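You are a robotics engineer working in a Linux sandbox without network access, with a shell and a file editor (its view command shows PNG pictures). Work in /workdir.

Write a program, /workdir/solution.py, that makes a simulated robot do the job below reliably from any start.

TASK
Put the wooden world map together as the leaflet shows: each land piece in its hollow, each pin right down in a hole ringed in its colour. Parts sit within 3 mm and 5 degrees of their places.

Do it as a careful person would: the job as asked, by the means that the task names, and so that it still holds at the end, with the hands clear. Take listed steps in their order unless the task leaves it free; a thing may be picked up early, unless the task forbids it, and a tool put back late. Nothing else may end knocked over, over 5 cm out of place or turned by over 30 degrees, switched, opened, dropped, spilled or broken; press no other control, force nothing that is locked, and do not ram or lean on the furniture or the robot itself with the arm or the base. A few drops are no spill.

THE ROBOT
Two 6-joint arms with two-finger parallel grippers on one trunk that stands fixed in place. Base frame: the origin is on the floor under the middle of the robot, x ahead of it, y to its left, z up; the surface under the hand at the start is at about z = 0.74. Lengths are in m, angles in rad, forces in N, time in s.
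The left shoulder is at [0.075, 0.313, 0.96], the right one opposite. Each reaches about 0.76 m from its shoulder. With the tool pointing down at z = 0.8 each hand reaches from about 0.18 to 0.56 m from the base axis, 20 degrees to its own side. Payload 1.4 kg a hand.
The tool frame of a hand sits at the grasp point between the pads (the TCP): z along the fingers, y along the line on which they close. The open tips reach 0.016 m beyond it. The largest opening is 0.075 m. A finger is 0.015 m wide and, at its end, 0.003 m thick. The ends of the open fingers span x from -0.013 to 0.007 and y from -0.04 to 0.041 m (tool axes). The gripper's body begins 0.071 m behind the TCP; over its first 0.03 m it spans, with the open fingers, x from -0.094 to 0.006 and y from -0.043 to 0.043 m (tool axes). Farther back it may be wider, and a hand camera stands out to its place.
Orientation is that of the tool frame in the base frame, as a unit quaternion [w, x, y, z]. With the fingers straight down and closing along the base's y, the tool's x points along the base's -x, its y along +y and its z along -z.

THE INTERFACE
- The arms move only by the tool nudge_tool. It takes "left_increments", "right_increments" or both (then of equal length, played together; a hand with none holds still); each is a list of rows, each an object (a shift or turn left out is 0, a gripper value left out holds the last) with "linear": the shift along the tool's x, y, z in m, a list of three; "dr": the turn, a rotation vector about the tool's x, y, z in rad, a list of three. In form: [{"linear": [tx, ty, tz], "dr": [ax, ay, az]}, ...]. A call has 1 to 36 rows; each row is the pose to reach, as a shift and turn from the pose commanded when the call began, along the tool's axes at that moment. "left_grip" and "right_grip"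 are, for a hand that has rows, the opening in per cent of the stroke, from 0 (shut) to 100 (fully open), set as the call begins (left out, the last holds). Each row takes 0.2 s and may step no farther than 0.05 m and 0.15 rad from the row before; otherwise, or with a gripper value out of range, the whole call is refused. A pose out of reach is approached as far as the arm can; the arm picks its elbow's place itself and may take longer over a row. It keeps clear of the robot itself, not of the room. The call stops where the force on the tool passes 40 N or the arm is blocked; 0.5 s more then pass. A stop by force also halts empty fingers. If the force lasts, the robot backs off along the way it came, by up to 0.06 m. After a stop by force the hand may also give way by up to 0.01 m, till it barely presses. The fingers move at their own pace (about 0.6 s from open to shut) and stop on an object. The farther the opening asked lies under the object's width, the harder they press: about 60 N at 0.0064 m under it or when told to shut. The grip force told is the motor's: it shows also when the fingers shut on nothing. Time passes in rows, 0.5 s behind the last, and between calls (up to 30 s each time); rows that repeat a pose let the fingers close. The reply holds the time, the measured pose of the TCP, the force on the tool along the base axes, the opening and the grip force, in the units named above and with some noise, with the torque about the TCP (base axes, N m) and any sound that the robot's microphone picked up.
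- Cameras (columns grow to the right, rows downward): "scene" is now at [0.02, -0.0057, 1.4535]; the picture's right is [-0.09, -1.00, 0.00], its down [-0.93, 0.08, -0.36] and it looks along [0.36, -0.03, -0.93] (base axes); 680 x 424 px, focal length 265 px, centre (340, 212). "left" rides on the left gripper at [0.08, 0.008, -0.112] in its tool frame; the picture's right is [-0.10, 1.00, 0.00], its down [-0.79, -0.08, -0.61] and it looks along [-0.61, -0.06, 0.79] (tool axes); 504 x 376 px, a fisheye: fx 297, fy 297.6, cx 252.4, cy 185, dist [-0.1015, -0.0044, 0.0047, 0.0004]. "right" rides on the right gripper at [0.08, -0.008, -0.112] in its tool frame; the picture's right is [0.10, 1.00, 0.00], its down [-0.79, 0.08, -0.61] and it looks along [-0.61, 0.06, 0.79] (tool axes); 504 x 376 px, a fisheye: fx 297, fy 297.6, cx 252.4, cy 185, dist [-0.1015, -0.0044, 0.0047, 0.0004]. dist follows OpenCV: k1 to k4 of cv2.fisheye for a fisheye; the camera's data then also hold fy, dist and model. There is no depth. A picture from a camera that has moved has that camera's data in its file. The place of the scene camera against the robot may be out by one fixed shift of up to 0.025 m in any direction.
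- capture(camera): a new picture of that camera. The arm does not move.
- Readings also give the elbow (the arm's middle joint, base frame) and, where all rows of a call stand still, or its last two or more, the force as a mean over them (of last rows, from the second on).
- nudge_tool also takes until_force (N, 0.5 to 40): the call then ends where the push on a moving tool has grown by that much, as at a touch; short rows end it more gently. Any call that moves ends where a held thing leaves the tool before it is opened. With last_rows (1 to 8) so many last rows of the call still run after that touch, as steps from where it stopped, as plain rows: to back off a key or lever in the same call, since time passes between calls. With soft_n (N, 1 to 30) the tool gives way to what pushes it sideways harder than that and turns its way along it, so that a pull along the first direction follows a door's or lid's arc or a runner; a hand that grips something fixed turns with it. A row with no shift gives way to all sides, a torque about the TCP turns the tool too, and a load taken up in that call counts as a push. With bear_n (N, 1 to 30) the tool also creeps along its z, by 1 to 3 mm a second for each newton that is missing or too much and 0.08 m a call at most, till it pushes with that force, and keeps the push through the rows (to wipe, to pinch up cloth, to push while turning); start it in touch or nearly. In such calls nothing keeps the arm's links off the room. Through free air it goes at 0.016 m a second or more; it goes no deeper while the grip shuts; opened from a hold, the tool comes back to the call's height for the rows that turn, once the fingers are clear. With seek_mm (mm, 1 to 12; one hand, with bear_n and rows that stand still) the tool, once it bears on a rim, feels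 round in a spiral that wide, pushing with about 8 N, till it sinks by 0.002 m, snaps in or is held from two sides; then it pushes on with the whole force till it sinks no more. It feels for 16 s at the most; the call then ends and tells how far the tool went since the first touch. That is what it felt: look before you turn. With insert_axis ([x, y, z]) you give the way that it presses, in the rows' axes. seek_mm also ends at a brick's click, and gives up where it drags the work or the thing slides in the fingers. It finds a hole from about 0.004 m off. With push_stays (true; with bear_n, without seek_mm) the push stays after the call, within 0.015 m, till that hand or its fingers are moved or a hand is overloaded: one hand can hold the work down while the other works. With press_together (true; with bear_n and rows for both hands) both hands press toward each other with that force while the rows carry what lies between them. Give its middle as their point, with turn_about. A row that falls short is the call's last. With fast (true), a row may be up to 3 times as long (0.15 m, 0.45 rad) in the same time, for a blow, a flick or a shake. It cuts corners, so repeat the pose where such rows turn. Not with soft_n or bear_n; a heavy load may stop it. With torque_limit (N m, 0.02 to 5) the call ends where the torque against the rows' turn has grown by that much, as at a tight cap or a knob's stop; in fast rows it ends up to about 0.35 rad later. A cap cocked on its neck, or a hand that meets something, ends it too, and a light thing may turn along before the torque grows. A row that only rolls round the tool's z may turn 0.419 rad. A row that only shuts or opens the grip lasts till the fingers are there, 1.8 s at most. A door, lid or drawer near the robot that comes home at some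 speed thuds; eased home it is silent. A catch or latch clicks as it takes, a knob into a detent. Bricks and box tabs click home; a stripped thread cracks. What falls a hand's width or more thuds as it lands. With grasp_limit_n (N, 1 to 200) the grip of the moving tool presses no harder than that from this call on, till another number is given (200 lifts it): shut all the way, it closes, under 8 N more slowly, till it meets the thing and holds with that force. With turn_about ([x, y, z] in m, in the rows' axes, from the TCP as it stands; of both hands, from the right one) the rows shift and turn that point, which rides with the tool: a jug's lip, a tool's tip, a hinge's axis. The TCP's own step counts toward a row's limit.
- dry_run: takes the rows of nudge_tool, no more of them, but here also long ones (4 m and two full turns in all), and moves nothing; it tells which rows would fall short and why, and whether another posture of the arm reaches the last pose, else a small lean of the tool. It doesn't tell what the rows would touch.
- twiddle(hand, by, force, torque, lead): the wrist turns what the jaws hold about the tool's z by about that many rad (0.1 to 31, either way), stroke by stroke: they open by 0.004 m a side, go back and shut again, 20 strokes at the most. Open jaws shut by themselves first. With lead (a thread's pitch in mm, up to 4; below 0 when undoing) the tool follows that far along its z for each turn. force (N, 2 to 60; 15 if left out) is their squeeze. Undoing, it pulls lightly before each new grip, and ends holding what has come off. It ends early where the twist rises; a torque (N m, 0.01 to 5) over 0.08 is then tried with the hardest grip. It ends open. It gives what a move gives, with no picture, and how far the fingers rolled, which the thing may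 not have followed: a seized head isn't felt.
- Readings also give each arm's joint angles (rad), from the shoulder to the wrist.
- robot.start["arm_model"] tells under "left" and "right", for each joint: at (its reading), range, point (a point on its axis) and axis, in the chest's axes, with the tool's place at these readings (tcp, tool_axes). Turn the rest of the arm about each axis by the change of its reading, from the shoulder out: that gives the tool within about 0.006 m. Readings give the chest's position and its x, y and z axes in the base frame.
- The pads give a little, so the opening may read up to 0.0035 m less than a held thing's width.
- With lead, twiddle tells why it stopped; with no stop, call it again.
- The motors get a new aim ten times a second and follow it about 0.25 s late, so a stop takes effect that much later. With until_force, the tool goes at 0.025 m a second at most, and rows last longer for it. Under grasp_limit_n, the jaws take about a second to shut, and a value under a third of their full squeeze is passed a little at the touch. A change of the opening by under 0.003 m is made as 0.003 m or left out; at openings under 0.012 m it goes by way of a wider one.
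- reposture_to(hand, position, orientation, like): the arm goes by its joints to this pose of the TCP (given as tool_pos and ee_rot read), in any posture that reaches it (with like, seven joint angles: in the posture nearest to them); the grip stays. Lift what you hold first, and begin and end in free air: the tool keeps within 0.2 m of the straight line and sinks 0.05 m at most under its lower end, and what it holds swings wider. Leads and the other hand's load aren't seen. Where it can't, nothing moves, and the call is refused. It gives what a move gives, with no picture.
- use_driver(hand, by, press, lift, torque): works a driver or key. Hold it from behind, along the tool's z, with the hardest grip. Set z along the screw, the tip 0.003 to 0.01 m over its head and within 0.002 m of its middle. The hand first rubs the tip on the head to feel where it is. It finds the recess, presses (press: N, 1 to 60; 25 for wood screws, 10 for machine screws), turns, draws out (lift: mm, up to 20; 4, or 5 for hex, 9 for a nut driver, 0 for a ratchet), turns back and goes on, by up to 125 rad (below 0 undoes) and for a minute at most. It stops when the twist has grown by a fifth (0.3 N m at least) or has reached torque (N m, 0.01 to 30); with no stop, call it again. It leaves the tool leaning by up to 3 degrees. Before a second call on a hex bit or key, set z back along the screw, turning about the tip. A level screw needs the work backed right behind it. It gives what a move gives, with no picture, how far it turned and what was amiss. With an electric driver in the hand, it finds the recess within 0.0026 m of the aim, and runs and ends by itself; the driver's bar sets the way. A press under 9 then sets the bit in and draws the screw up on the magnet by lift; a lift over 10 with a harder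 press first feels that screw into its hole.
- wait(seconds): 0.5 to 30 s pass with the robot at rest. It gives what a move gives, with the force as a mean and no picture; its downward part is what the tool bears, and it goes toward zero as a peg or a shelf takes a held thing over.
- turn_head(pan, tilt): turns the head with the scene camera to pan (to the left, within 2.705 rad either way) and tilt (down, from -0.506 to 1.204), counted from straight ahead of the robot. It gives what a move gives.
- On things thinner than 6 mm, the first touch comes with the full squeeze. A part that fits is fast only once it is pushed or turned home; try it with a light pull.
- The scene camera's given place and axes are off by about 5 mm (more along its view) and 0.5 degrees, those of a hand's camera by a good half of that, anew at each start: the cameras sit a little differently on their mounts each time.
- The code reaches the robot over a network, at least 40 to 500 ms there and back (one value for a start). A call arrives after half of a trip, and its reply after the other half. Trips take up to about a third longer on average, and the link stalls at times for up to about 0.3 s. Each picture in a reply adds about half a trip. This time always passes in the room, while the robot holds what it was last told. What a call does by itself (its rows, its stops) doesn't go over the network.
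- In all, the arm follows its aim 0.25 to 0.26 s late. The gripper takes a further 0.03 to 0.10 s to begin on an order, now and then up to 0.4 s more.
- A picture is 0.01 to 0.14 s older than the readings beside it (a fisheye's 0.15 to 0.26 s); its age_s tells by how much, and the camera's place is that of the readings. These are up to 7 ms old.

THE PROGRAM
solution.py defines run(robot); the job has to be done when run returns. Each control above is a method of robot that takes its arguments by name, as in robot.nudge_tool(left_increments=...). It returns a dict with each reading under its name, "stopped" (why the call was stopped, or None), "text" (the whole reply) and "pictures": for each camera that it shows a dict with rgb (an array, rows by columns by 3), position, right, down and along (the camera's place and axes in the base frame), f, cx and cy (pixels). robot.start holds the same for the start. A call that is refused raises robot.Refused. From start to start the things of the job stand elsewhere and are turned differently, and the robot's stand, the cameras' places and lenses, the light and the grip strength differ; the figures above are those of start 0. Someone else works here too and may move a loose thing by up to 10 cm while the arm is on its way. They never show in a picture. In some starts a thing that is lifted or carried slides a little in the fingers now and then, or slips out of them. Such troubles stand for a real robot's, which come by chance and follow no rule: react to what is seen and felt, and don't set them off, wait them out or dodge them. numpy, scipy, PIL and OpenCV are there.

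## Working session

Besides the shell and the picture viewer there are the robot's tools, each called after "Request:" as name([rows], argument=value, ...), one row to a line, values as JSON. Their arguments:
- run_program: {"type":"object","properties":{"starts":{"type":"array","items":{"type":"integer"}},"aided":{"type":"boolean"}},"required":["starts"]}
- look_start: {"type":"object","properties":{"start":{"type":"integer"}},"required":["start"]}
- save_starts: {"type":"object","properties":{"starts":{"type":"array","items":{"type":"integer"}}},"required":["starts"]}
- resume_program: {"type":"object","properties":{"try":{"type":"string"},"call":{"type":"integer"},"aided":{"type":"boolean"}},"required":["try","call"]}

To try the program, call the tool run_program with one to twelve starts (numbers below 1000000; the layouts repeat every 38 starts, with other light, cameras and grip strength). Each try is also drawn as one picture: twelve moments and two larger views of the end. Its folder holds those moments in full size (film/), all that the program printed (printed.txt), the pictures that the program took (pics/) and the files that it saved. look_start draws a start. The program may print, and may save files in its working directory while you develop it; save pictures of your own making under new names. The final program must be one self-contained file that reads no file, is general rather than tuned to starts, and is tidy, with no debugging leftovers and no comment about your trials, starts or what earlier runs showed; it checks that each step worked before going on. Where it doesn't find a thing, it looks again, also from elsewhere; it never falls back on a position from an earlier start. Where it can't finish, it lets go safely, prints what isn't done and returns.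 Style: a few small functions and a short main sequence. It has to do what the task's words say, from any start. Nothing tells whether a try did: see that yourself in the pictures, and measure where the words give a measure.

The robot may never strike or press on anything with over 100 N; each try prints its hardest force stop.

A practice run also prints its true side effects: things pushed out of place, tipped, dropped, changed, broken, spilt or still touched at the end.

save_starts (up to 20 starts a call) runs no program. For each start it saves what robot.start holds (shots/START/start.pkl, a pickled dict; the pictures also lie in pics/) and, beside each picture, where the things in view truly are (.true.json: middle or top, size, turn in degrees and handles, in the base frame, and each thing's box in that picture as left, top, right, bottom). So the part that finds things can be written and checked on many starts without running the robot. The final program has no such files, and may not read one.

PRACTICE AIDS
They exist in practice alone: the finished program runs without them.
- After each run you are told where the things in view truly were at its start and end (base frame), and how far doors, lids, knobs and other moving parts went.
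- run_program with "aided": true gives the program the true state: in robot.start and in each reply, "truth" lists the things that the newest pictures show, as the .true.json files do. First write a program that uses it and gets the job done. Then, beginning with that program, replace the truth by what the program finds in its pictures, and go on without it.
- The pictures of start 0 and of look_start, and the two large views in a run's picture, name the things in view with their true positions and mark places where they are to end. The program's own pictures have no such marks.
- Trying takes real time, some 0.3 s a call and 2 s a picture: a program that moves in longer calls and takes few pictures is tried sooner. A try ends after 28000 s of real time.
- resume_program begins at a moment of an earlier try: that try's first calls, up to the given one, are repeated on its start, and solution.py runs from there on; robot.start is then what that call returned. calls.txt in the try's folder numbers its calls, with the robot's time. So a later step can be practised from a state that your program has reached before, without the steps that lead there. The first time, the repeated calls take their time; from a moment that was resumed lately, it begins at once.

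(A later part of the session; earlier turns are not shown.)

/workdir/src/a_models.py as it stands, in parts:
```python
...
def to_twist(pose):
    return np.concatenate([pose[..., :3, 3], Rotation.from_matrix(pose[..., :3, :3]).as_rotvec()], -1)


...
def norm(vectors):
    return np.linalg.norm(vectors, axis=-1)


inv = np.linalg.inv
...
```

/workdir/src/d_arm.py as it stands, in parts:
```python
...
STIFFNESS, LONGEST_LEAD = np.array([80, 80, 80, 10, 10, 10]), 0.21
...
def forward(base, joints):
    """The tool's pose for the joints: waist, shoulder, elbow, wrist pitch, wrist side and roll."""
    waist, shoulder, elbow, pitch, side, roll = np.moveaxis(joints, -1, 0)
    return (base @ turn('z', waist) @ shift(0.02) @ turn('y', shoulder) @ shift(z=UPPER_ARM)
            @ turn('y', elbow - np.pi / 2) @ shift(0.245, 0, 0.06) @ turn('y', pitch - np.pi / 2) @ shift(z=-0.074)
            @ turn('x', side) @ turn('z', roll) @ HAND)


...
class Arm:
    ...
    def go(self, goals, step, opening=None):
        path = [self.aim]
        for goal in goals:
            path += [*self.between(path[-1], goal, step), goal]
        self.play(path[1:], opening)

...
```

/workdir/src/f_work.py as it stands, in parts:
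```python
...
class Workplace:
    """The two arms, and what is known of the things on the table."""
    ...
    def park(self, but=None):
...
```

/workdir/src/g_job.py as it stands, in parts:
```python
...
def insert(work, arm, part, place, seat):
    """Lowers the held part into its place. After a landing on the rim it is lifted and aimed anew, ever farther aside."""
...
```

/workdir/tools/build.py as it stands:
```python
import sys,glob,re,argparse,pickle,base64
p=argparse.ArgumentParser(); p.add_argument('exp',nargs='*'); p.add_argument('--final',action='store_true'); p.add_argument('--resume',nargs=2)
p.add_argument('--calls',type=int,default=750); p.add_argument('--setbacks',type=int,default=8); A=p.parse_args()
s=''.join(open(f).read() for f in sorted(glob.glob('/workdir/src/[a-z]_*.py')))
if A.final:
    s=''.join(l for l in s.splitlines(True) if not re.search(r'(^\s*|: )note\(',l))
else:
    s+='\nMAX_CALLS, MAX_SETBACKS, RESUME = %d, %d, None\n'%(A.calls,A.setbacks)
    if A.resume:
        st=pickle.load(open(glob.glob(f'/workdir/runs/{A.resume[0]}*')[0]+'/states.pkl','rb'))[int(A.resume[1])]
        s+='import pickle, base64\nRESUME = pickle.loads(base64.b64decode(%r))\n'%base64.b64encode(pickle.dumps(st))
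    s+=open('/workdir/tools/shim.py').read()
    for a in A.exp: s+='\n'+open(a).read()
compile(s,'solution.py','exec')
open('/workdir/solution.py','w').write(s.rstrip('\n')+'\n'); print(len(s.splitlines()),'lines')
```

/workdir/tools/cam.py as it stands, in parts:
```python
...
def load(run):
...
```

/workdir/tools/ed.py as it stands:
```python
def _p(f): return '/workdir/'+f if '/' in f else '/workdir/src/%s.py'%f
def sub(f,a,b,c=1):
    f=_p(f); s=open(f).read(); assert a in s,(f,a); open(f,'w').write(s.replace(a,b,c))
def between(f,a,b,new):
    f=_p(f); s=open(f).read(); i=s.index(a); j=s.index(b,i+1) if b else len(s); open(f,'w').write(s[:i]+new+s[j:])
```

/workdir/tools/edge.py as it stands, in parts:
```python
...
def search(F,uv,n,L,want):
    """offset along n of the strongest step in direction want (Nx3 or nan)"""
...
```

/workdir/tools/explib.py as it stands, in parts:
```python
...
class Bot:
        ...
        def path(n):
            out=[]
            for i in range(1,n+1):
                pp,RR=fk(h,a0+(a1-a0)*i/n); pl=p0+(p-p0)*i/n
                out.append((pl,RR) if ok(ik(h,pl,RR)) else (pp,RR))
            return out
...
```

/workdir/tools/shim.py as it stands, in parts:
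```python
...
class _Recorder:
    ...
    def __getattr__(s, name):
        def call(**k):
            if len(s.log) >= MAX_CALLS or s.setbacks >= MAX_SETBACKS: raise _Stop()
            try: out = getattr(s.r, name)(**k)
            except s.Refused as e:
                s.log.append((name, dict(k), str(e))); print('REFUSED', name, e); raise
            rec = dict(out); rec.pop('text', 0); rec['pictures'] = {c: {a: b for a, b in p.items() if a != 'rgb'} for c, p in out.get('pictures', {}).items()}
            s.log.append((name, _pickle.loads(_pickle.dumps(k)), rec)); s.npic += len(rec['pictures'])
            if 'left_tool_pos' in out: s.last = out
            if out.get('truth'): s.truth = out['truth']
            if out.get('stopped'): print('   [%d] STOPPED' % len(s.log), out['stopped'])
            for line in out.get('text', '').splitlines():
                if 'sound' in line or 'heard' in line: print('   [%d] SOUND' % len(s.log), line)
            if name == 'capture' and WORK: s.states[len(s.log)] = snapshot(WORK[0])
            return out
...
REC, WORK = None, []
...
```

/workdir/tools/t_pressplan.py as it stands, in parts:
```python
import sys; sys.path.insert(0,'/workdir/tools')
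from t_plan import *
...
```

```bash
cd /workdir && python - <<'EOF'
import sys; sys.path.insert(0,'/workdir/tools')
from ed import *
sub('tools/shim.py',"rec = dict(out); rec.pop('text', 0); ","rec = dict(out); rec['text'] = rec.get('text', '')[:3000 * (name != 'capture')]; ")
from lib import *
st=pickle.load(open('/workdir/runs/027_start246/states.pkl','rb'))
np.set_printoptions(precision=4)
print(st[255]['arms'][0]['aim'],st[257]['arms'][0]['aim'],st[259]['arms'][0]['aim'])
EOF
cat > /tmp/imp.py <<'EOF'
import sys; sys.path.insert(0,'/workdir/tools')
from lib import *
E=[]
for d in sorted(sum([glob.glob('/workdir/runs/'+a+'*') for a in sys.argv[1:]],[])):
    s,log=pickle.load(open(d+'/log.pkl','rb')); st=pickle.load(open(d+'/states.pkl','rb'))
    for c in sorted(st):
        if log[c-1][0]!='capture' or log[c-2][0]!='nudge_tool': continue
        r=log[c-2][2]
        for a in st[c]['arms']:
            if a['name']+'_increments' not in log[c-2][1]: continue
            q=a['joints']; T=forward(a['base'],q); Ts=forward(a['base'],q+1e-4*np.eye(6))
            J=np.hstack([(Ts-T)[:,:3,3],to_twist(Ts@inv(T))[:,3:]])/1e-4
            lead=-J@np.append(r[a['name']+'_ft_force'],r[a['name']+'_moment'])/STIFFNESS
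            e=a['aim']-q-lead; tw_=to_twist(inv(forward(a['base'],q+lead))@forward(a['base'],a['aim'])); m=norm(tw_*[1,1,1,.35,.35,.35])*1000
            E.append([*e*1000,m,*(a['aim']-q)*1000])
            if m>8: print(d[-8:],c,e*1000,(a['aim']-q)*1000,'%.1f'%m)
E=np.array(E); print(len(E)); print(np.percentile(abs(E),[50,90,97],axis=0))
EOF
python /tmp/imp.py 027 | cut -c1-150 | awk 'NR%3==1 || !/start/'
```

```text
[-1.2381  1.0653  0.882   0.5325  0.02    0.0261] [-1.2409  1.0529  0.9695  0.4351  0.0297  0.0448] [-1.2425  1.091   0.9891  0.3778  0.0308  0.0463]
start228 7 [ 3.91  7.46 13.81 47.91  7.   -5.43] [ 1.16  2.52  5.39 -4.89 -0.8  -1.04] 30.0
start228 13 [ -3.4   -8.06   4.79 -36.87  -2.63   6.19] [ -2.3   -6.82   9.34 -10.13   3.6    8.78] 15.3
start228 21 [ -2.41  -9.32  -2.89 -39.8    2.14  14.65] [-1.33 -6.74  4.78  3.41  2.12  8.64] 24.4
start228 29 [ 0.26  6.46 -1.   14.24 -3.39 -2.67] [-0.6   3.58 -4.06  5.33 -0.72 -0.47] 8.1
start228 47 [ -1.71  -3.49   2.26 -19.67  -9.88   1.18] [-0.32 -5.5   3.22  0.19 -3.26 -1.15] 9.4
start228 61 [ 1.39  7.3   8.78 25.03 -8.53 -0.65] [ 2.88  3.84  3.61 -7.3  -5.83 -3.01] 18.9
start228 79 [ -3.8   -1.48   0.58 -25.12   1.25  -0.15] [-2.31  2.54  6.32 -8.09  6.33  0.01] 11.1
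start228 96 [  3.15  -5.37  -2.93 -12.28 -10.24   1.84] [ 4.39 -1.48  0.92 -3.46 -0.84  1.57] 9.9
start228 109 [-8.08 10.45 11.13 51.75 -5.47  0.92] [-4.9   3.48  1.54  1.19  0.37  7.04] 31.8
start228 115 [-2.4   5.65  9.87 87.43 -7.34 -8.12] [ -2.96  13.58   3.64 -11.06  -2.58  -0.53] 44.2
start228 125 [-3.24 -2.83 15.64 28.07 -2.75  5.52] [-2.91 -5.63 11.12 -7.05 -1.73  6.04] 18.7
start228 142 [-1.65 -2.48  3.85 22.2   0.2   3.07] [-0.63 -1.23  2.06  0.83  2.44  5.23] 10.5
start228 152 [-2.5  -5.   10.59 15.96  2.45 -2.19] [-2.62 -4.47  7.91 -5.51  1.42  1.66] 10.6
start228 159 [-0.69  3.51  2.59 26.91 -5.41  2.86] [  4.88  24.48   5.75 -25.03  -7.75  -7.34] 14.5
start228 181 [ 3.59  2.28  6.4  18.22  1.34  0.06] [ 1.83  0.13  2.67 -1.23  1.95  1.99] 12.2
start228 192 [ -3.08  -5.25   3.43 -24.21 -18.2    5.2 ] [ 0.49 -7.7   5.42 -2.91 -3.49  0.09] 13.5
start228 202 [ -6.64  -6.66 -10.17 -15.12 -11.     3.23] [-0.82  6.24 -1.23 -0.9  -0.27  2.84] 15.6
start228 218 [  1.94  -8.51  -7.23 -36.    -5.54  -0.5 ] [ 3.22 -4.94  1.22  4.76 -4.26  1.26] 22.9
start228 230 [ -3.96   5.36  12.81  27.41 -11.02   2.16] [-1.2  -4.23  3.28  0.76 -0.79 -3.54] 20.6
start228 239 [  1.69 -13.77  10.85 -32.46  -6.48   3.13] [  1.72 -14.34  14.59  -5.    -4.25   3.51] 14.1
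start228 254 [ 0.82  6.36 26.63 93.54  5.25  0.1 ] [ -1.61  -0.49  10.71 -11.2    0.05   1.76] 57.8
start228 266 [ 1.97  5.21  8.65 31.3   3.82 -5.81] [ 0.95  3.56  2.26 -4.83 -1.2  -3.79] 19.2
start228 285 [ 5.29  5.32  3.81 13.95 -5.   -1.67] [ 4.29  6.87  0.91 -5.64 -6.81 -4.74] 11.2
start228 292 [ -1.05 -20.01  -3.04 -64.77  -2.63   0.99] [  1.41  23.3   19.21 -41.05  -1.88   2.02] 40.6
start228 312 [-0.74 14.17  3.26 28.51  9.81 -6.05] [-2.57  5.64 -4.37 -3.84  1.99 -1.7 ] 21.7
start228 325 [  5.52 -23.82  -4.5  -70.33   0.41   2.75] [  4.53  20.94  20.69 -34.76  -2.69   3.79] 45.0
start228 340 [ 8.08  3.66 -4.45 -4.67 13.36 -4.51] [ 3.28  8.93 -1.3   0.35  1.08 -2.47] 9.0
start228 351 [  4.95  -0.7    3.72 -35.34   4.97  -1.96] [  0.77   3.61   8.87 -10.61  -6.09  -2.39] 14.2
start228 366 [ 5.54  9.8  -2.81  3.84 14.18 -7.68] [ 1.33 10.34 -3.96 -6.83  3.37 -3.63] 10.0
start228 379 [  6.44  -5.09  -1.06 -20.15  -7.68  -5.18] [  4.34  24.69  11.87 -30.94  -8.66  -4.67] 12.2
start228 400 [  1.45 -12.94  -0.98 -43.29   1.12   6.31] [ 1.49 -8.08  5.79 -4.82  2.85 -0.14] 24.5
start228 407 [  0.24   0.54 -10.52 -39.79   1.02  -1.27] [ -1.22  30.92   9.12 -30.36   0.23   0.37] 21.8
start228 423 [ -5.01  -8.32   9.39 -16.59 -13.05   0.65] [ -1.95  -1.34  13.45 -12.    -1.1    0.42] 8.9
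start228 448 [ 6.44 -1.95  1.37 -1.63 16.06 -5.9 ] [ 2.65 -4.2   0.27 -0.64  4.41 -1.98] 8.1
start228 463 [  3.87  -4.58   1.8  -33.87  14.08  -6.99] [ 0.49 -3.06  7.88 -1.68  0.93 -4.65] 16.7
start228 484 [  2.05  -8.72   7.91 -45.78 -26.63   2.72] [  7.13  -8.66  13.59 -11.65  -8.03  -0.46] 21.3
start245 11 [-3.17 -0.08  6.11 51.21 -0.62  4.5 ] [-1.69 -1.63 -0.27  7.59  1.21 -1.13] 25.3
start245 19 [ 2.34 10.45  0.23 36.55  4.41 -9.99] [ 3.08  6.94 -5.04  5.24 -3.86  0.41] 19.5
start245 35 [  1.28   7.77  -1.33 -37.08   1.41  -3.54] [  1.55   8.47   1.9  -19.45   1.09  -5.69] 13.2
start245 45 [-0.52  3.9   1.48 26.03  2.26  3.54] [-0.55  3.26 -0.91  7.24  3.88 -0.97] 13.1
start245 61 [ -3.54   8.08  -0.35   5.11 -16.38  -0.46] [-0.92  6.93 -1.96 -0.17 -5.33  1.34] 8.9
start245 71 [ -0.58  -7.08   0.87 -86.62  -9.25   9.49] [ -2.92  17.76  20.29 -30.19  -2.85  -1.49] 39.8
start245 85 [  0.83   4.66   5.01  33.46 -16.23   3.06] [ 5.14  3.58 -0.39 -1.21  0.45  2.8 ] 19.5
start245 103 [ -2.11  -2.47  -4.59 -22.11 -20.29  -9.98] [ 2.03 -2.88 -0.67  5.26 -4.99 -6.55] 16.9
start245 120 [ -6.19  -8.23   6.53 -29.82  12.51  -3.07] [ -0.84  18.77  22.18 -36.56   0.98  -4.72] 13.9
start245 126 [  1.73  -3.98  -3.07 -14.57  -3.24  -4.68] [  3.59  15.19   7.8  -17.9   -5.06  -2.59] 9.5
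start245 136 [ -5.36  -5.6   -4.98 -35.88  -0.19  -1.04] [-3.59 -2.43  0.67 -3.06  1.83 -2.04] 20.0
start245 147 [ 5.21  8.88 -1.87 15.59 11.5  -1.2 ] [ 3.4   8.52 -4.03  2.87 -2.91 -0.63] 10.7
start245 153 [ 1.31  9.04  0.66 28.12 12.67 -1.42] [  2.94  26.86   4.53 -25.82  -5.44  -6.11] 16.7
start245 168 [ -3.53   5.08   0.55  17.91 -16.17  -1.58] [ 0.79  5.29 -1.78  1.27  0.38 -2.04] 12.4
start245 177 [ 7.33 10.1   8.66 18.72 11.63 -4.27] [  1.16  15.87   6.41 -21.53   2.49   3.87] 18.3
start245 192 [  2.08   3.98  -5.39 -19.13   1.53   3.24] [ 0.9   6.83 -1.16 -2.5  -0.41 -1.5 ] 9.8
start245 204 [ -0.56   1.23  -1.09 -27.99  -8.4    2.93] [ 0.57 -1.64  0.6  -2.05  2.01 -0.04] 13.0
start245 210 [ -9.78   6.71  11.44  31.52 -25.28   9.53] [-0.5   1.82  6.17 -4.57 -3.94 -1.04] 29.3
start245 222 [-2.96  3.99  8.55  5.11  6.26  0.26] [-3.93  1.24  5.41 -9.18  1.15  2.56] 9.8
start245 233 [ -7.66  19.56 -17.37  44.08  -4.54   3.19] [ -5.32  17.19 -22.02  11.25   3.28   0.16] 20.7
start245 239 [ -2.87  -7.37   4.17 -45.94  -7.94   5.  ] [-1.01 -6.49  9.37 -7.94  0.54  2.62] 20.7
start245 245 [  2.83   8.75 -11.48  36.57 -10.27   2.56] [  6.8    6.03 -16.16  15.29  -0.43  -0.1 ] 13.9
start245 251 [ -2.83   4.84  -8.01 -33.46  -1.19  -2.41] [ -1.91   6.95  -2.35 -10.16   1.65  -1.16] 16.7
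start245 260 [  7.04  11.07 -13.08  46.73   0.95  -5.98] [  6.97   7.59 -17.93  13.7    1.01  -6.23] 19.2
start245 266 [  2.84   8.06 -12.62  32.05  14.06   1.83] [ -1.66   8.88 -14.85  10.42   1.58   4.83] 12.8
start245 272 [  1.96   4.24 -15.73 -32.93 -20.08  -2.86] [  8.19   3.9  -11.5    9.71  -4.16  -4.73] 20.9
start245 278 [-1.42  6.57  5.49 42.95  3.9  -0.27] [-4.85  4.52 -0.12 -0.45 -0.71  0.4 ] 24.2
start245 291 [ -7.08  -3.78   0.01   7.93 -18.91   2.47] [-3.19 -0.44  1.59  1.3  -3.82 -1.68] 9.6
start245 308 [ 1.38  7.38  2.63 12.17  7.58 -2.33] [-0.66  4.46 -1.99  0.95  5.39 -2.28] 9.7
start245 322 [  3.98  24.73 -26.44  63.92  27.71  -9.09] [ -1.64  21.93 -32.97  17.92   7.02   0.2 ] 31.4
start245 335 [-3.36  2.68  9.52 38.48 -2.89  0.92] [-2.75 -0.3   2.7  -0.02  4.77 -0.25] 22.1
start245 345 [-3.5  11.51 -2.94 25.41  3.08 -0.37] [-2.85  6.1  -8.62  5.17  2.96  2.11] 14.2
start245 360 [ 1.26 -2.03 21.59 11.    3.4  -3.27] [  1.41  -4.61  17.92 -15.29  -0.82  -0.89] 14.1
start245 368 [ 12.12  -5.81  -0.85 -18.    -1.51 -10.41] [ 12.93  -3.27   3.7   -6.22   0.49 -10.72] 10.1
start245 376 [-4.21 12.75 14.83  7.97 -6.63  0.43] [ -1.79   7.33   8.03 -13.37  -0.72  -1.15] 16.5
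start245 382 [ 4.34  6.53 12.46 36.95 -2.98 -8.23] [  4.58   3.14   6.13  -0.91   0.22 -10.36] 24.3
start245 388 [  4.87   0.98  -3.12 -21.01   1.65  -3.79] [ 3.38  6.71  2.   -4.53 -4.63 -4.83] 10.6
start245 399 [ -2.18  -4.53   0.09 -32.22 -11.29   2.51] [  2.06  22.89  13.73 -25.73  -2.3   -2.16] 16.9
start245 420 [ 0.89 -0.35 13.37 11.64 20.   -0.57] [-4.26 -2.5   9.74 -6.77  4.11  5.18] 14.1
start245 427 [ -1.79 -13.44   4.91 -42.62  -7.99  -3.16] [  1.95  16.99  22.38 -35.96  -1.81  -2.89] 21.7
start245 449 [ -0.47  -8.11   5.73 -33.71  -7.5   -3.15] [ 1.56 -5.59  9.86 -7.65  0.56 -4.32] 15.2
start245 459 [  2.46  -0.14 -27.52 -20.28   0.04   6.42] [ -1.92  22.5  -11.93  17.93   2.8   -2.41] 23.0
start245 480 [ -1.6    7.23   9.04  20.35 -13.09   3.93] [ 1.77  4.38  4.07 -2.05  0.46 -0.39] 17.1
start245 492 [  1.43 -14.44   2.87  -5.2  -10.12  -3.96] [  2.55 -11.26   5.69   0.03  -6.54  -3.82] 9.0
start245 500 [-1.09 -3.21  1.22 18.75  3.63 -4.87] [-1.98 -5.39 -3.21  0.75  0.41  0.62] 8.4
start245 511 [ -3.82  11.14   8.29  45.92 -10.11  -9.3 ] [ -0.75  16.52   1.82 -18.11   7.24   0.63] 25.3
start245 520 [-3.77  4.53  8.94 25.91 -4.69  3.26] [-1.3   2.3   4.54 -0.57  4.22  1.1 ] 17.5
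start245 529 [ -7.82   7.78  -0.72  22.12 -16.36   2.85] [-3.    5.92 -4.85  1.89 -0.24 -0.48] 14.9
start245 543 [ 3.82  7.76 10.92 12.55 15.14  0.7 ] [-0.13  2.7   6.24 -2.87  1.16  2.88] 16.0
start245 552 [-7.69  6.13 12.34 26.01 -6.18  1.44] [-5.22  3.09  6.27 -6.14  1.66 -0.13] 20.5
start245 571 [-3.    5.12 12.25 20.98 -9.7   4.05] [-1.22  3.57  7.28 -7.98 -2.49 -3.11] 18.8
start245 585 [  5.07  18.43 -11.34  13.59  11.45   4.54] [  0.05  14.47 -13.86   6.17   7.1    5.78] 13.2
start245 601 [ 5.82 12.63 -8.04 49.58 21.63 -4.11] [ -0.28   7.89 -14.07  14.92   5.61   4.24] 27.1
start245 610 [ -0.8    9.06 -21.31 -17.7  -13.33  -1.24] [  2.34   6.1  -19.64  13.69  -6.69  -3.55] 14.9
start245 620 [ -7.66  -2.24 -10.55 -30.35 -21.7    8.65] [-0.54 -1.7  -5.47  6.84  3.95  0.29] 21.5
start245 630 [ -6.63   4.28  -6.6   34.57 -19.26   1.41] [  0.2    2.5  -10.26  12.88   1.52   1.05] 16.3
start245 639 [ -6.58 -17.87   9.6  -34.23   3.02   5.82] [ -6.52 -14.58  14.58 -10.62   1.84   6.3 ] 17.0
start245 647 [  3.47 -11.39   2.62 -26.53   5.78  -6.82] [  1.56 -12.06   5.64   2.98  -1.11  -3.67] 13.9
start245 653 [ 11.72   0.57  -8.75 -34.64  -1.54  -6.47] [12.36  1.6  -3.8  -5.99  0.33 -8.35] 18.8
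start245 659 [  6.9    2.97  -1.81 -17.45   9.56  -2.34] [ 4.17  1.47 -1.39 -5.96 -1.26  0.46] 9.3
start245 674 [12.43 -6.86 -1.61 -4.04 15.36 -9.62] [ 11.18  -3.84   2.16   1.64   1.26 -10.9 ] 8.7
start245 680 [-0.67 11.53  4.17 52.68 -1.28 -3.22] [ 0.37  3.32 -5.13  7.3  -1.94 -6.14] 31.6
start245 689 [ 1.26 14.66  5.89 24.98  2.14  0.71] [-0.01  9.31 -0.39 -6.39 -1.48  2.1 ] 23.2
start245 703 [ 7.24  8.37  4.44  0.96 12.73 -3.09] [  0.29  12.2    4.16 -13.11  -3.8   -2.63] 12.8
start245 711 [  1.33 -18.82  24.87 -61.29  -2.17  -2.1 ] [  4.03 -19.49  29.1  -16.21   3.    -2.22] 22.2
start245 717 [ -1.79  -8.59   2.87 -24.51  -6.03  -0.56] [ 0.06 -5.34  7.99 -2.19  1.17 -1.95] 12.6
start245 727 [ 11.63  -0.02   7.66  13.85  -2.86 -14.86] [12.43 -2.28  4.94  2.33  0.98 -9.22] 11.0
start245 738 [-12.26  -6.62  -1.99 -77.42   6.38   7.09] [-12.65  -8.84   6.27  -1.12   4.01   6.08] 36.2
start245 744 [-11.33 -12.48 -11.58  -4.6   -9.35  12.29] [-10.19 -10.42  -6.68  10.04  -0.64   8.31] 13.1
start245 756 [  5.64  -9.84 -12.35 -13.52 -11.55   0.71] [ 7.32 -4.95 -6.01  5.29 -5.89 -2.56] 16.1
start245 767 [  0.29  -7.73   9.76 -30.    -4.73   3.48] [  1.63  -7.86  12.74 -11.95   5.18   4.01] 11.1
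start246 9 [  3.75  -2.87  -8.95 -15.61   1.39  -5.52] [ 2.26 -2.85 -6.19  4.96 -5.06 -3.59] 13.1
start246 17 [ 10.36  -5.32  -0.7  -40.7   26.01  -5.44] [-0.72 -8.16  2.39 -0.48  0.88  2.23] 25.5
start246 28 [ -3.48   5.17   6.1   19.78 -12.76  -5.44] [-0.49  5.17  2.96 -1.6  -4.99 -4.37] 14.3
start246 36 [ -3.14  -5.85  -3.85 -19.21  -5.99   4.75] [-2.55 -4.56  0.31 -0.71 -4.17  3.62] 12.0
start246 48 [ -2.6   -7.85   2.6  -32.37  -1.02   1.95] [-1.59 -8.32  6.02 -5.41  6.03 -1.66] 15.1
start246 60 [ -7.38  -2.89   1.3   16.64 -29.04  -0.73] [ 0.    3.21  2.36 -2.97 -2.38  0.23] 15.3
start246 78 [  7.53   2.76  -4.24 -18.86   7.07   1.25] [ 5.43  2.32 -1.11  2.24 -1.19 -0.77] 10.8
start246 99 [ -5.13   7.33  -0.67  38.07 -10.27   4.71] [-1.7   7.78 -4.09 -0.15 -1.66  3.76] 20.4
start246 112 [-4.6   3.77  3.3  10.82  3.37  0.92] [-4.73  3.42  1.46  0.3   1.29  1.43] 8.3
start246 134 [  0.78  21.58 -16.62  80.74  -9.98   1.61] [  0.15  11.92 -28.23  12.52 -10.56  -7.43] 37.5
start246 145 [  3.78   6.88 -12.52 -13.84  -0.13   3.71] [ 3.94  9.13 -9.61  5.24  0.64  6.26] 9.0
start246 160 [  0.01  17.27   7.82  63.51 -13.15  12.5 ] [ 2.62  8.14 -4.27  3.54 -2.71 -0.9 ] 39.0
start246 176 [ -7.69   6.62   7.29  -3.53 -26.56   1.76] [-1.64  1.77  4.42 -5.2  -4.08 -4.4 ] 14.1
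start246 195 [ -3.39  -5.89  -7.1  -52.07  10.88  16.41] [-3.85 -2.81  3.12  0.3   5.15  6.29] 31.1
start246 213 [ -0.42   8.49   2.8   16.13 -14.51  -0.86] [ -0.65  17.94   4.89 -19.6   -1.19   2.6 ] 13.2
start246 228 [-5.53  4.06 -4.15 21.45  9.8  -1.88] [-5.36  5.76 -5.26  4.71  2.21  0.03] 9.4
start246 249 [ -9.18  -2.67  -7.99 -12.79 -12.47  -1.05] [-3.09  6.29 -2.81  1.12  3.84 -3.92] 14.6
start246 259 [ 4.45  8.28  1.06 15.99 13.42 -4.77] [-1.49 15.98  5.18 23.57  2.57  1.47] 14.7
start246 267 [  1.69  -1.46  -9.76 -18.21   5.61   0.27] [ -0.2   24.9   19.1  116.24   3.35   2.76] 14.4
start246 279 [ 3.62 11.87  7.97 29.89  6.34 -3.7 ] [  2.09  32.83  29.92 131.85   4.4   -4.69] 24.7
start246 298 [ -3.12   2.17   0.42   9.95 -16.01   4.39] [-1.75  5.81  1.19 -0.82 -3.15  5.44] 8.5
start246 323 [ -6.82  -2.54  -1.94 -13.36  -0.6   10.31] [-6.65 -2.12  0.24 -0.89  1.28  8.47] 8.2
start246 349 [-0.39  3.9   8.54  8.59  2.53 -0.8 ] [-1.53  2.64  5.34 -4.21 -1.01 -2.05] 8.9
start246 355 [-0.66 13.58 10.1   6.59  8.74 -0.15] [  0.62  26.5   11.5  -84.02 -15.58   3.87] 13.0
start246 366 [ -0.53   2.06  -6.2  -33.05  19.01   4.7 ] [-2.44  2.09 -2.35 -5.37  2.6   7.12] 18.0
start246 382 [ -1.19  -5.01  -4.61 -13.24 -12.8    2.33] [-0.44 -2.74 -0.06  3.79 -9.43  3.45] 11.4
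start246 388 [ -3.54   4.77 -10.67 -20.08 -15.85   6.72] [ -1.52  10.95  -4.4    0.12 -10.68   2.72] 14.7
start246 400 [  8.85  -0.09 -44.23 -23.46   3.76   2.11] [  6.18  41.07 -20.91  15.99  -2.7    3.93] 34.7
start246 418 [   4.3    46.84 -120.83   39.92  -10.94   -1.48] [   2.29   55.44 -115.02   57.36   -5.96    1.06] 18.8
start246 430 [ 15.98  20.28 -29.87  63.82  20.12  -2.91] [  3.59  17.25 -36.64  21.62  -4.73   4.85] 28.1
start246 437 [  6.53  18.98 -16.27  82.05   1.37  -2.53] [  0.37  23.91 -20.49  41.6  -16.32   3.7 ] 37.0
start246 458 [ -3.03  23.04 -20.14  75.09   2.52   6.1 ] [ -3.36  20.47 -28.13  15.39  -0.3    8.79] 31.7
start246 468 [ -7.18  -2.2   -3.74 -16.8   -4.53  12.68] [-6.83  0.07 -0.15 -3.87 -2.97 11.27] 11.3
start246 480 [ -1.74   0.19 -14.12 -17.76  -4.05   4.42] [-2.14  1.2  -9.85  4.5  -7.96  7.25] 15.4
start253 11 [  0.16  -3.58 -19.05  -0.52  -2.91  -5.33] [  3.76   0.45 -14.79  16.03   0.75  -0.93] 10.9
start253 19 [  2.08 -20.92  -0.04 -16.55   8.68   0.81] [  0.24 -20.88   4.37   9.36   0.54   3.32] 16.8
start253 33 [-0.24  8.48  2.98 48.88  3.44 -3.8 ] [-0.37  3.92 -4.62  3.04  2.1  -2.2 ] 25.0
start253 52 [-4.49 13.   -7.45 35.12 -4.73 -1.54] [ -0.84  11.06 -11.99   4.26   2.85   0.82] 19.1
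start253 61 [-0.95  6.95 -0.03 45.3   7.38 -5.49] [-2.07  5.03 -5.55  5.4   5.11  5.24] 23.5
start253 79 [ -3.85  -7.81   6.33 -14.5   -8.25  -0.88] [-2.52 -0.17 11.19 -5.08  0.57  2.2 ] 8.1
start253 91 [  0.22 -11.76  -9.84 -20.27 -13.41   1.31] [ 2.9  -7.37 -2.23 10.27 -0.53 -4.66] 19.6
start253 104 [ -1.31   7.42 -10.29  36.58  -6.49  -0.54] [ -0.4    8.98 -13.2    7.25  -1.37   5.46] 13.9
start253 122 [ -4.36  11.68   0.9   67.03 -20.32   5.31] [  1.09   7.53 -10.43  10.29  -0.27   5.77] 34.3
start253 134 [  6.87 -16.94 -19.42 -56.67   2.7    5.11] [  0.66  22.27   5.84 -22.69  -6.03  -2.19] 41.5
start253 148 [ -6.09   5.41   6.96 -17.54 -10.74   7.41] [-3.05  3.33  6.91 -7.12  2.36 -0.06] 8.3
start253 170 [ -7.7    1.57  -1.52 -24.6    5.7   12.05] [-8.22  2.08  2.14 -2.73  2.3  10.26] 12.8
start253 176 [-0.84 10.89  9.13 -3.73 -0.71 -0.88] [-0.61  8.04  7.14 -8.94 -1.49  1.72] 10.6
start253 196 [ 3.24  7.5  10.75 44.6  15.8  -0.25] [-1.77  0.97  1.91  1.87 -2.1   5.79] 27.9
start253 205 [ -0.74 -12.22  -5.35 -25.24  -5.96  -2.56] [  1.87 -11.41  -0.69   1.39   1.99  -3.07] 18.6
start253 225 [ -5.94  12.7   -3.31  17.97 -30.22   8.9 ] [ 1.9  10.81 -6.71  2.72 -1.67 -0.59] 17.1
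start253 242 [ -3.53   4.05 -20.85 -24.74  -8.68  -1.53] [ -0.73  11.49 -12.21   7.93   2.66  -3.41] 21.1
start253 256 [  5.79  -0.81  19.6  120.77   8.61  -6.93] [ 1.34  7.07  9.29 14.21 -0.96 -1.56] 62.0
start253 281 [ -1.5    2.27  -1.46 -21.89 -10.38   4.85] [ 1.1   5.22  2.81 -3.55 -2.88  0.08] 10.4
start253 288 [  5.73  -5.73 -21.16 -38.86   8.42  -6.38] [  2.05  31.42  -2.87 -20.76   1.11   0.66] 32.4
start253 311 [  5.36  16.15 -13.31  26.16   9.27  -2.98] [  0.14  14.73 -17.09   4.67  -0.66   0.4 ] 14.2
start253 320 [ 3.92  7.    7.47 65.56 19.07  1.08] [-2.32  0.15 -1.78  8.61  2.34  4.48] 37.0
start253 334 [  1.66  11.53   3.93 -17.51  24.21  -0.17] [ -2.57   9.59   2.97 -11.53  -0.51   8.74] 11.0
start253 349 [  1.62   6.63 -17.49 -11.58  -2.21  -0.51] [  2.57  13.38 -11.89   7.09  -0.98  -0.78] 10.8
start253 373 [  6.68   2.85  -8.31 -15.31  10.3    0.28] [ 6.17  4.69 -4.53  0.95  3.53 -1.83] 11.4
start253 383 [ 6.91 -3.91  0.41 25.12  4.26 -0.79] [ 3.63 -0.31 -1.25  7.23 -4.79 -2.66] 10.6
start253 393 [ 7.45  3.47  5.65 22.45 18.38 -1.68] [-1.73  9.95  7.24 13.04 -2.07  1.33] 18.3
start253 424 [ -8.25  -7.27 -25.43 -25.47 -10.4    4.61] [ -5.56  -1.27 -18.3    9.17   0.36   2.94] 26.9
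start253 431 [ -3.56  14.59 -13.18  51.68  -1.27   0.38] [ -3.79  20.31 -14.39  13.76  -0.94   1.16] 21.7
start253 457 [  8.76 -15.48  -2.46 -25.56  -1.14  -0.24] [  0.98  28.75  19.55 -45.89  -2.84  -0.29] 20.0
start253 464 [ -4.81  -6.51  20.23  -1.77 -15.92   3.77] [  0.18   8.79  26.61 -19.56   6.39   1.71] 9.8
start253 474 [  6.02  -9.64 -25.96 -20.07   5.9   -1.06] [ 1.43 17.52 -7.79  8.82  3.35 -1.44] 26.4
start253 487 [ 7.11  4.11 13.8  19.02 12.26 -2.57] [ 1.11  0.94  9.93 -4.1  -0.33 -3.64] 18.2
start253 498 [ -1.32 -13.39  -5.39  -8.37  -4.84   1.19] [ -0.79  30.26  16.24 -36.9   -3.06   2.21] 13.2
start253 515 [ -3.36  -4.16  12.26 -28.22   7.48  -2.41] [ -4.34  -2.83  15.18 -18.65   3.27  -3.32] 8.1
start253 521 [ -1.82   0.03  -6.81 -27.01  -1.14   5.93] [-0.94  1.96 -0.94 -0.53  5.71 -1.11] 16.0
start293 7 [-0.28  8.36 -4.95 24.38  5.45 -2.76] [-1.37  7.2  -8.    4.71  2.39 -0.74] 11.4
start293 13 [ -0.18  -8.86  -1.32 -37.34   7.03  -4.83] [-0.69 -8.79  4.16 -1.65  4.85  4.1 ] 20.8
start293 19 [  2.33  16.14 -16.71  43.02   1.69  -2.9 ] [  2.36  14.72 -20.59  12.52  -1.73   4.79] 16.7
start293 33 [-1.69  6.64  0.89 38.99 -6.77  4.14] [ 0.38  4.53 -4.25  3.2   4.71  1.64] 19.4
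start293 51 [ 0.8   7.26 -5.86 60.89 -9.58 -0.97] [  2.09   8.53 -10.04   9.57  -4.09  -1.85] 26.3
start293 70 [-6.01 13.87 16.75 49.39 -5.53  7.43] [-1.48  2.64  6.26 -5.66  1.29 -0.23] 37.9
start293 81 [ -4.9    1.01   5.3  -27.49  -8.05   3.93] [ -2.08   4.29   8.75 -15.9    4.13  -1.15] 9.9
start293 98 [ -3.96   1.06   3.98  25.68 -11.31   1.49] [-2.32  4.28  0.81 -3.84  0.89  2.89] 14.3
start293 106 [ -3.49   2.64  -2.26 -49.11   2.32   2.57] [ -2.66  32.97  13.86 -57.    -2.96  10.31] 20.9
start293 126 [-1.25  7.75  4.03 38.46 -2.37  7.01] [-2.07  6.43 -2.37  1.08  2.97 -2.92] 21.8
start293 134 [-0.83  7.65 13.13 46.12 -5.48  6.37] [ 0.41 -1.8   2.54 -4.79 -2.39 -2.43] 29.6
start293 142 [  0.48 -24.34  -8.4  -80.46   2.2  -13.15] [  2.29  16.31  18.27 -32.09  -4.78  -1.16] 49.4
start293 162 [-0.38 11.91  5.86 24.54  8.13 -4.91] [-0.57  6.33  0.33 -0.98  2.99 -2.08] 19.9
start293 169 [ -6.15   4.01   3.79  12.01 -20.9    8.12] [ -2.88  29.13  12.23 -43.76   3.15   4.98] 13.0
start293 180 [-2.49 16.44 -8.32 64.44 -8.89  0.86] [ -1.08  13.44 -15.17   7.87  -3.56  -5.03] 31.4
start293 188 [ 1.16 10.53  5.34 30.37 -6.56  3.41] [ 2.96  8.23  0.61 -2.91 -0.91 -2.46] 22.3
start293 201 [ 5.46 -9.22  7.78  9.75 18.98 -3.61] [-1.69 -5.57  8.08 -8.62  0.68 -2.35] 10.4
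start293 212 [ -1.83   9.6   -0.2   11.03 -13.33   5.16] [ 0.99  9.92 -2.11 -2.24 -2.54  4.69] 10.4
start293 225 [ 1.56 12.51  6.14 74.76  1.52 -1.29] [ 0.96  6.75 -5.36  3.81 -0.24  0.25] 39.4
start293 236 [ -1.38   4.73   6.24   8.78 -14.87   2.67] [ 1.63  2.27  3.25 -0.46 -1.6  -3.04] 10.9
start293 249 [-0.61 14.26  6.77 38.7  -3.76 -2.41] [ 1.15  9.89 -2.36 -3.5  -1.7   1.1 ] 25.8
start293 265 [  0.73   0.28   4.79 -22.27  17.13   1.3 ] [-3.62 -1.19  6.12 -9.14 -1.34  3.27] 9.7
start293 277 [ 1.92  5.4   8.61 41.48 15.06 -3.04] [-2.5   3.2   2.08 -2.84  2.34 -1.87] 24.6
start293 286 [  2.24  -6.13  -1.74 -29.84  13.46  -5.18] [-1.37 -5.98  2.67 -2.51 -0.33 -1.41] 17.5
start293 300 [-9.16  3.72 10.18 -4.5  -8.82  8.27] [ -7.13   0.31   6.71 -13.87   0.39   0.65] 9.2
start293 321 [ -8.71   2.17  -0.53 -14.87 -24.75   4.54] [-4.54  3.77  3.68  2.53  0.86  3.01] 12.9
start293 336 [ -4.76  -1.65  -2.13 -21.33  -9.48   3.21] [-2.07  5.84  3.86 -5.36  0.21  2.04] 11.8
start293 355 [ 11.61  -7.41   3.42 -51.2   20.63 -20.01] [  3.18   2.12  13.63  -3.71   5.36 -12.76] 28.5
start293 371 [ 0.86  0.7   0.77 23.52  2.11  0.32] [ 0.41  1.85 -0.64  6.59  0.72  2.1 ] 10.6
start293 384 [ -4.88 -11.97   5.71 -32.82  -7.12  -8.95] [ -2.94 -10.53   9.04  -6.74   0.97  -8.32] 18.1
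start293 420 [ -4.69   2.75  -6.43 -23.44 -15.37  10.15] [-1.13 27.06  3.83 36.28 -1.02  4.89] 14.8
start293 433 [-0.28  5.51  8.41 91.56  5.73  1.91] [-1.22  2.72 -3.48  6.55  1.69  3.99] 46.6
start293 447 [  4.02  -1.98  -6.46 -11.89   3.17  -4.37] [ 2.3  10.62  4.11 18.82 -4.36 -1.01] 10.0
start293 464 [ -2.88   4.7  -12.69  46.71  -3.94   6.9 ] [ -0.74   8.44 -14.81   7.62   0.19   1.15] 16.4
start293 487 [ 0.88 10.42  0.44 52.54 -1.07  2.4 ] [ 0.91  7.08 -9.14  4.88 -2.06  3.17] 26.4
start293 501 [ 5.33  5.63  3.06  4.71 27.39 -7.78] [-1.68  4.41  0.96 -3.9   4.84 -3.5 ] 14.9
start293 507 [ -0.09   5.52  -6.05 -17.39  -2.74   6.27] [ 0.84 13.86 -1.11  7.13 -1.28  0.7 ] 8.5
start293 520 [ 3.99  4.49  6.95 15.87  5.8   1.04] [ 1.68  2.1   2.61 -4.81 -0.44  1.84] 13.3
start293 530 [ 3.09 28.24  4.29 99.02 10.72  0.76] [-2.06 25.39 -5.77 10.13 -0.6   1.78] 58.8
start293 544 [  4.79   0.33  -4.31 -29.33  13.03   0.46] [-0.33  6.78  2.53 -5.18 -0.66  3.29] 16.4
start293 553 [ -8.65   8.4  -15.74   9.64 -11.84   2.95] [ -1.05  11.4  -14.75   6.95   4.48   0.12] 9.6
start293 575 [ -3.73  -8.66   3.33 -20.19   0.12  -0.38] [ -1.27 -10.18   5.33  -2.18   7.71   0.22] 10.6
start293 587 [ 3.01  9.75  1.98 47.55  4.79 -3.31] [ 1.04  6.71 -4.36  2.27  0.09 -4.61] 25.1
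start293 594 [ -5.87   3.73  15.18  19.19 -14.54   5.12] [ -0.98   7.37  13.52 -14.05  -5.71   0.89] 18.8
start293 622 [ 1.64  4.51 -0.11 17.56  5.1  -7.7 ] [-0.1  13.61  2.69 -2.85  5.58 -0.23] 10.0
start293 642 [ 2.06 11.32 -6.61 19.63  1.74 -1.43] [  1.4    8.14 -10.15   4.46  -1.31   3.73] 10.1
start293 649 [   2.2    95.27  158.74 -143.43   16.67    1.64] [  -1.89   86.48  152.8  -152.71    4.97    5.06] 92.7
start293 655 [   2.04  125.87  122.23 -129.73   11.63   -0.15] [   0.71  123.51  119.63 -141.59    4.7     3.42] 95.6
start293 661 [   0.92  124.99  116.88 -142.83    7.25    2.71] [  -0.66  125.5   117.83 -138.82    4.03    3.58] 89.9
start293 667 [  -4.55  126.06  103.37 -171.27   -1.48    5.5 ] [  -3.16  129.08  109.42 -134.03    4.1     6.02] 81.4
start293 673 [  -5.06  125.68  112.81 -141.04  -13.71   11.29] [  -0.49  126.37  113.58 -137.89    1.74    6.34] 89.2
start293 687 [  6.51  -7.65   2.07 -27.59  24.84   1.76] [ 4.43 -9.43  5.37  4.34 15.99  0.3 ] 17.6
start293 699 [  1.89 -13.86   2.5  -25.82  22.34  -8.2 ] [  0.26 -10.56   8.68   3.86  13.    -4.68] 18.2
start293 705 [ 2.56 -5.18 11.06 16.44 16.91  1.27] [ 1.04 -6.33  8.07  2.6  10.97 -3.65] 13.0
start293 716 [  2.71 -10.01  -4.06 -36.39   2.08  10.09] [ 5.4  -8.01  3.04  7.62 12.84  0.93] 21.9
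start293 727 [ 5.61 -6.08  4.62 24.05 19.49 -5.53] [ 4.34 -7.61  0.72  4.81 14.8   0.95] 13.4
start293 737 [  2.27 -12.69  -1.28 -34.25   4.39   3.29] [  4.75 -10.34   5.39   3.19  12.44  -1.13] 20.4
start293 745 [ -0.55 -13.77   1.4  -31.03  23.82 -12.56] [-1.65 -8.76  9.41  1.42 14.29 -5.43] 21.1
start293 767 [-4.14  7.5   5.06 26.82  4.09 10.19] [-3.17  3.07 -2.75 12.12 12.34  7.05] 16.9
start293 776 [-5.61  6.89  9.49 12.5  -5.38  2.52] [-0.14  4.07  5.92 -5.29  2.8   6.  ] 15.1
start293 792 [-0.35  2.54  0.62  8.94 18.8  -2.62] [-1.66  4.09  2.31 10.28  8.69  2.28] 8.9
start293 806 [ -7.08  -4.64  -2.67 -18.42   1.56   2.86] [-5.98 -4.07  1.63 11.14  5.15  7.58] 11.1
start293 819 [ 1.42  7.07  6.66 29.15  5.6  -1.16] [ 1.01  7.96  4.13  6.47  8.45 -2.9 ] 17.7
start293 831 [ 0.88  3.53  4.52  8.8  -5.85  2.63] [ 1.3   3.51  3.2  -1.47 -3.64  1.79] 8.2
start293 843 [ -8.7   -1.57  -0.84 -12.    10.73   9.7 ] [-9.13 -0.98  1.5  -0.7   4.34 10.04] 8.6
start293 849 [-3.36 -4.43  7.11 14.   10.61  0.99] [-5.39 -4.83  3.88 -3.39  0.97  5.62] 8.8
start293 860 [-2.11  3.16  1.17 28.77 13.22 -3.25] [-3.31  4.06 -0.31 12.04  6.42 -0.62] 14.8
start293 869 [-0.85  4.13  5.42 23.76 13.28 -1.68] [-2.21  2.4   2.21  9.48  8.11  0.75] 15.5
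start293 890 [ 4.63 -1.18  7.13  7.32 16.12  0.04] [ 2.82 -2.95  5.14  1.47  6.06  5.59] 9.7
start293 904 [  6.02   4.73  -2.73 -22.87  17.19   6.36] [ 3.22  0.98 -0.98  8.11  5.17  3.34] 13.4
start293 929 [ -6.02  -9.64   4.23  -9.52 -17.27  -2.42] [-2.26 -8.99  5.26 -5.54 -2.53 -1.28] 10.5
start293 938 [  4.74  -1.71  -6.37 -45.89  13.25   6.66] [ 2.55 -1.04  0.77  3.14  7.82  3.52] 24.2
start293 949 [ -4.89   4.2    4.36 -18.4  -13.77   8.09] [-1.99  2.14  5.01 -1.68 -3.68  4.28] 9.2
start293 958 [ -4.43  15.69   2.64  76.01 -12.46   3.35] [ 3.    7.6  -7.98  9.24  6.35 -2.17] 41.6
start293 967 [ -0.15  -4.1    2.41 -25.6   -4.41   6.07] [ 0.35  0.82  8.34 -5.64 -3.22  4.97] 11.7
start293 973 [ -9.35  -1.51  -2.05 -16.65   7.99  13.89] [-10.14  -1.06   1.48   2.81   2.91  10.37] 11.4
start301 7 [-4.69 10.08  8.38 43.48 -9.09  3.43] [-1.69  9.72  1.25 -9.88  2.3  -0.29] 26.9
start301 13 [  1.38  -2.72  -6.32 -52.03  14.54  -6.64] [-1.89 -0.47  2.37 -6.79  4.39  3.34] 28.1
start301 19 [  4.94  38.22 -65.28  78.54  17.83  -4.18] [  1.7   34.35 -70.3   40.24   6.75   3.67] 22.6
start301 33 [ -4.21   6.92   3.38 -32.18  -0.37   7.75] [ -3.71   7.68   6.67 -10.72   3.09   4.97] 10.8
start301 39 [ -6.44  -8.8    2.65 -15.2   -4.59   2.19] [-5.5  -8.45  4.69 -2.03  2.51  1.48] 9.2
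start301 49 [ -2.98  -1.46  -3.2  -32.05  -9.29  -8.57] [-1.11 -1.75  0.96 -6.25  1.13 -5.31] 17.2
start301 60 [   0.43    4.84  -26.57 -134.92   -3.1   -26.96] [ 1.81 12.63 -8.63  2.65 -2.4  -3.42] 69.2
start301 72 [-1.7  16.76 -4.46 30.28 14.96 -8.82] [ -4.11  14.49 -10.39   0.66   3.45  -7.94] 18.3
start301 83 [-5.28 10.85 -2.86 13.84 -5.32 -0.13] [-2.76  7.11 -6.99 -0.41 -2.87  3.66] 10.2
start301 95 [ 2.26  2.57  5.03 18.96  8.2  -5.96] [ 1.61  3.64  2.81 -5.25  3.75  1.27] 13.1
start301 109 [ -1.53  18.08 -13.99  23.79   0.25  -6.09] [ -0.42  13.45 -17.8   17.05  -7.81  -3.94] 10.9
start301 124 [ -4.26  -8.01   2.01 -22.69  11.93 -10.36] [-6.   -7.98  5.1  -2.33  5.51 -3.43] 13.4
start301 136 [-0.64 -2.28  4.93 15.84 -2.82  1.79] [-0.61 -1.78  3.66 -1.97  1.71 -1.  ] 8.6
start301 142 [ 1.16 13.32  2.71 50.93 10.09 -6.61] [ -1.19  29.11   8.6  -28.54   9.8   -1.67] 28.4
start301 156 [ 0.62 16.65  6.08 61.77  0.31  5.39] [-3.41  8.85 -3.23  2.53 -2.65 -2.56] 36.0
start301 176 [  0.4  -11.09   8.42 -16.74  12.91  -6.74] [ -1.78 -10.56  10.2   -6.37  -3.49  -2.07] 9.3
start301 186 [-2.12  6.93  4.58 12.77 -2.31 -2.34] [-0.94  3.43  0.73  1.02 -1.07  1.64] 11.0
start301 216 [  3.92  -2.3   -4.44 -22.47   2.95  -4.35] [ 3.29 -1.01  0.47  7.84 -0.39 -2.87] 12.9
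start301 236 [ 2.03 14.12 -5.43 22.72  0.02  0.21] [ 0.14 13.14 -8.8  -0.25 -3.12 -2.35] 15.4
start301 243 [  2.28  12.97 -27.59 -88.29  29.32 -11.23] [ -4.85  13.86 -12.35  13.52   1.63   3.71] 48.4
start301 273 [-13.54 -21.78  85.23 113.59  -5.87   1.19] [-10.84 -33.76  65.66 -39.32   2.17  -1.86] 81.3
start301 279 [ -13.55  -40.31   24.77 -158.65    6.36    2.4 ] [-14.65   0.16  57.55 -25.27   2.02   1.88] 77.4
start301 296 [  1.3   -7.34  -4.23 -11.42   2.91   5.1 ] [ 0.56 -5.98 -0.64  4.02 -0.54 -0.06] 10.9
start301 310 [-11.52 -22.73  55.13  16.94  -1.25  -2.69] [-11.55 -21.36  51.74 -26.97  -1.33  -0.37] 24.6
start301 319 [ -18.73  -46.73   42.52 -147.31  -13.77    4.12] [-11.16  -8.84  71.07 -34.61   0.05   1.28] 67.3
start301 335 [ 2.8  17.46  3.39  6.86 -1.97 -5.03] [ 3.34 13.95 -0.03 -4.66 -0.38 -3.26] 14.0
start301 344 [  6.71   9.06 -20.07  -5.76   9.12  -1.38] [  2.18  14.09 -16.28   5.81  -2.5    0.53] 10.4
start301 363 [  6.31  11.6   -7.7  -37.49  -2.49  -0.19] [ 6.28 16.49  0.1  -5.59 -2.8  -2.04] 15.7
start301 377 [ 8.01 14.24  9.67 27.23  5.12 -5.35] [ -1.34  19.76   9.42   7.69 -18.33   2.57] 26.0
start301 396 [ -0.64   4.4    2.51 -20.54 -12.53  -2.24] [ 2.18  8.21  6.36 -7.69 -1.86 -2.76] 8.2
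start301 403 [  3.6  -12.12  -8.19 -50.63  -0.87   0.02] [  2.87  32.42  18.69 -40.4   -3.38  -1.73] 30.6
start301 423 [  3.85  16.86  -6.99 -19.1   -0.06   1.24] [ 3.89 15.8  -5.48 -1.13  0.17  0.26] 8.3
start301 434 [  2.62 -10.42  -9.32 -52.99  -3.12  -1.57] [  3.57  32.35  16.42 -38.67  -2.66  -2.07] 31.4
start301 446 [  3.02  10.92   3.09  33.18 -19.94   1.33] [ 7.47  7.91 -3.6   2.08 -3.58 -3.97] 21.7
start301 455 [ 1.73  8.52 -0.52 13.82 -9.92 -1.17] [ 3.71 12.44 -0.95 -7.4  -2.21 -0.9 ] 10.1
start301 462 [  3.62  -0.79  -4.32 -41.8   -3.66   1.3 ] [  4.06  29.06  14.05 -35.78  -3.3    1.57] 20.3
start301 478 [  7.73  -8.76  -3.08 -19.99   7.53  -3.81] [ 6.89 -6.38  1.99  1.77 -1.47 -7.42] 13.7
1217
[[ 2.87  5.92  5.57 18.47  6.81  3.38 12.07  1.95  6.72  5.83  5.79  2.58  2.54]
 [ 7.24 15.55 18.03 52.26 16.92  8.83 29.64  5.41 21.06 18.67 23.04  6.8   6.72]
 [10.32 23.64 35.65 97.02 22.87 12.23 53.62  8.18 31.47 34.16 52.48 10.94  9.34]]
```

```bash
cd /workdir && cat > /tmp/gap.py <<'EOF'
import sys,re; sys.path.insert(0,'/workdir/tools')
from lib import *
for d in sorted(sum([glob.glob('/workdir/runs/'+a+'*') for a in sys.argv[1:]],[])):
    s,log=pickle.load(open(d+'/log.pkl','rb')); out=[]
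    for l in open(d+'/printed.txt'):
        if 'PUSHED' in l:
            c=int(re.search(r'\[(\d+)',l)[1]); n,k,r=log[c]; side='left' if 'left_increments' in k else 'right'; p=log[c-1][2]
            rows=k[side+'_increments']
            out.append('%d:%.1f/%d/%d/%d'%(c,r['time_s']-p['time_s']-.2*len(rows)-.5,norm(np.array(rows[-1]['linear']))*1000,norm(np.array(p[side+'_ft_force'])),(r[side+'_tool_pos'][2]-p[side+'_tool_pos'][2])*1000))
    print(d[-8:],*out)
EOF
python /tmp/gap.py 027_start293 027_start253 027_start301
```

```text
start253 254:0.5/179/21/9 267:0.4/46/25/3 289:0.5/179/19/9 302:0.5/56/28/5 325:0.4/178/23/9 339:0.4/55/28/5 363:0.5/134/27/11 391:0.4/179/23/9 406:0.5/66/28/6 429:0.4/85/29/5 462:0.5/104/31/10 467:0.4/103/30/10 472:0.5/97/29/6 501:0.5/85/29/5
start293 305:0.3/27/3/0 317:0.2/51/26/4 363:0.3/117/19/5 374:0.3/65/29/4 445:0.2/111/20/6 457:0.3/66/30/4 528:0.3/141/26/12 558:0.2/180/20/10 571:0.2/73/29/6 592:0.2/92/27/6 620:0.2/101/27/7 647:0.8/91/29/75
start301 241:0.4/97/9/5 255:0.4/48/33/2 280:0.4/185/22/11 292:0.3/52/31/3 317:0.4/178/25/15 347:0.4/114/27/8 375:0.3/173/26/14 406:0.4/76/26/5 437:0.5/82/27/6 463:0.4/73/24/4
```

```bash
cd /workdir && cat > tools/x_self.py <<'EOF'
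def _run(robot):
    work = Workplace(robot); work.park(); arm = work.arms[0]
    def text(): return [l for l in REC.last['text'].splitlines() if not re.match(r'(left|right|chest|head|time)', l)]
    arm.go([np.array([-1.2381, 0.6, 0.882, 0.8, 0.02, 0.0261])], 0.035, 0.01)
    for q in ([-1.2381, 1.0653, 0.882, 0.5325, 0.02, 0.0261], [-1.2409, 1.0529, 0.9695, 0.4351, 0.0297, 0.0448], [-1.2425, 1.091, 0.9891, 0.3778, 0.0308, 0.0463]):
        row = to_twist(inv(forward(arm.base, arm.aim)) @ forward(arm.base, np.array(q)))
        print('DRY', robot.dry_run(left_increments=[dict(linear=row[:3].tolist(), dr=row[3:].tolist())])['text'][:700])
        arm.go([np.array(q)], 0.008); print((arm.aim - arm.joints) * 1000, text())
EOF
python tools/build.py tools/x_self.py
```

```text
1627 lines
```

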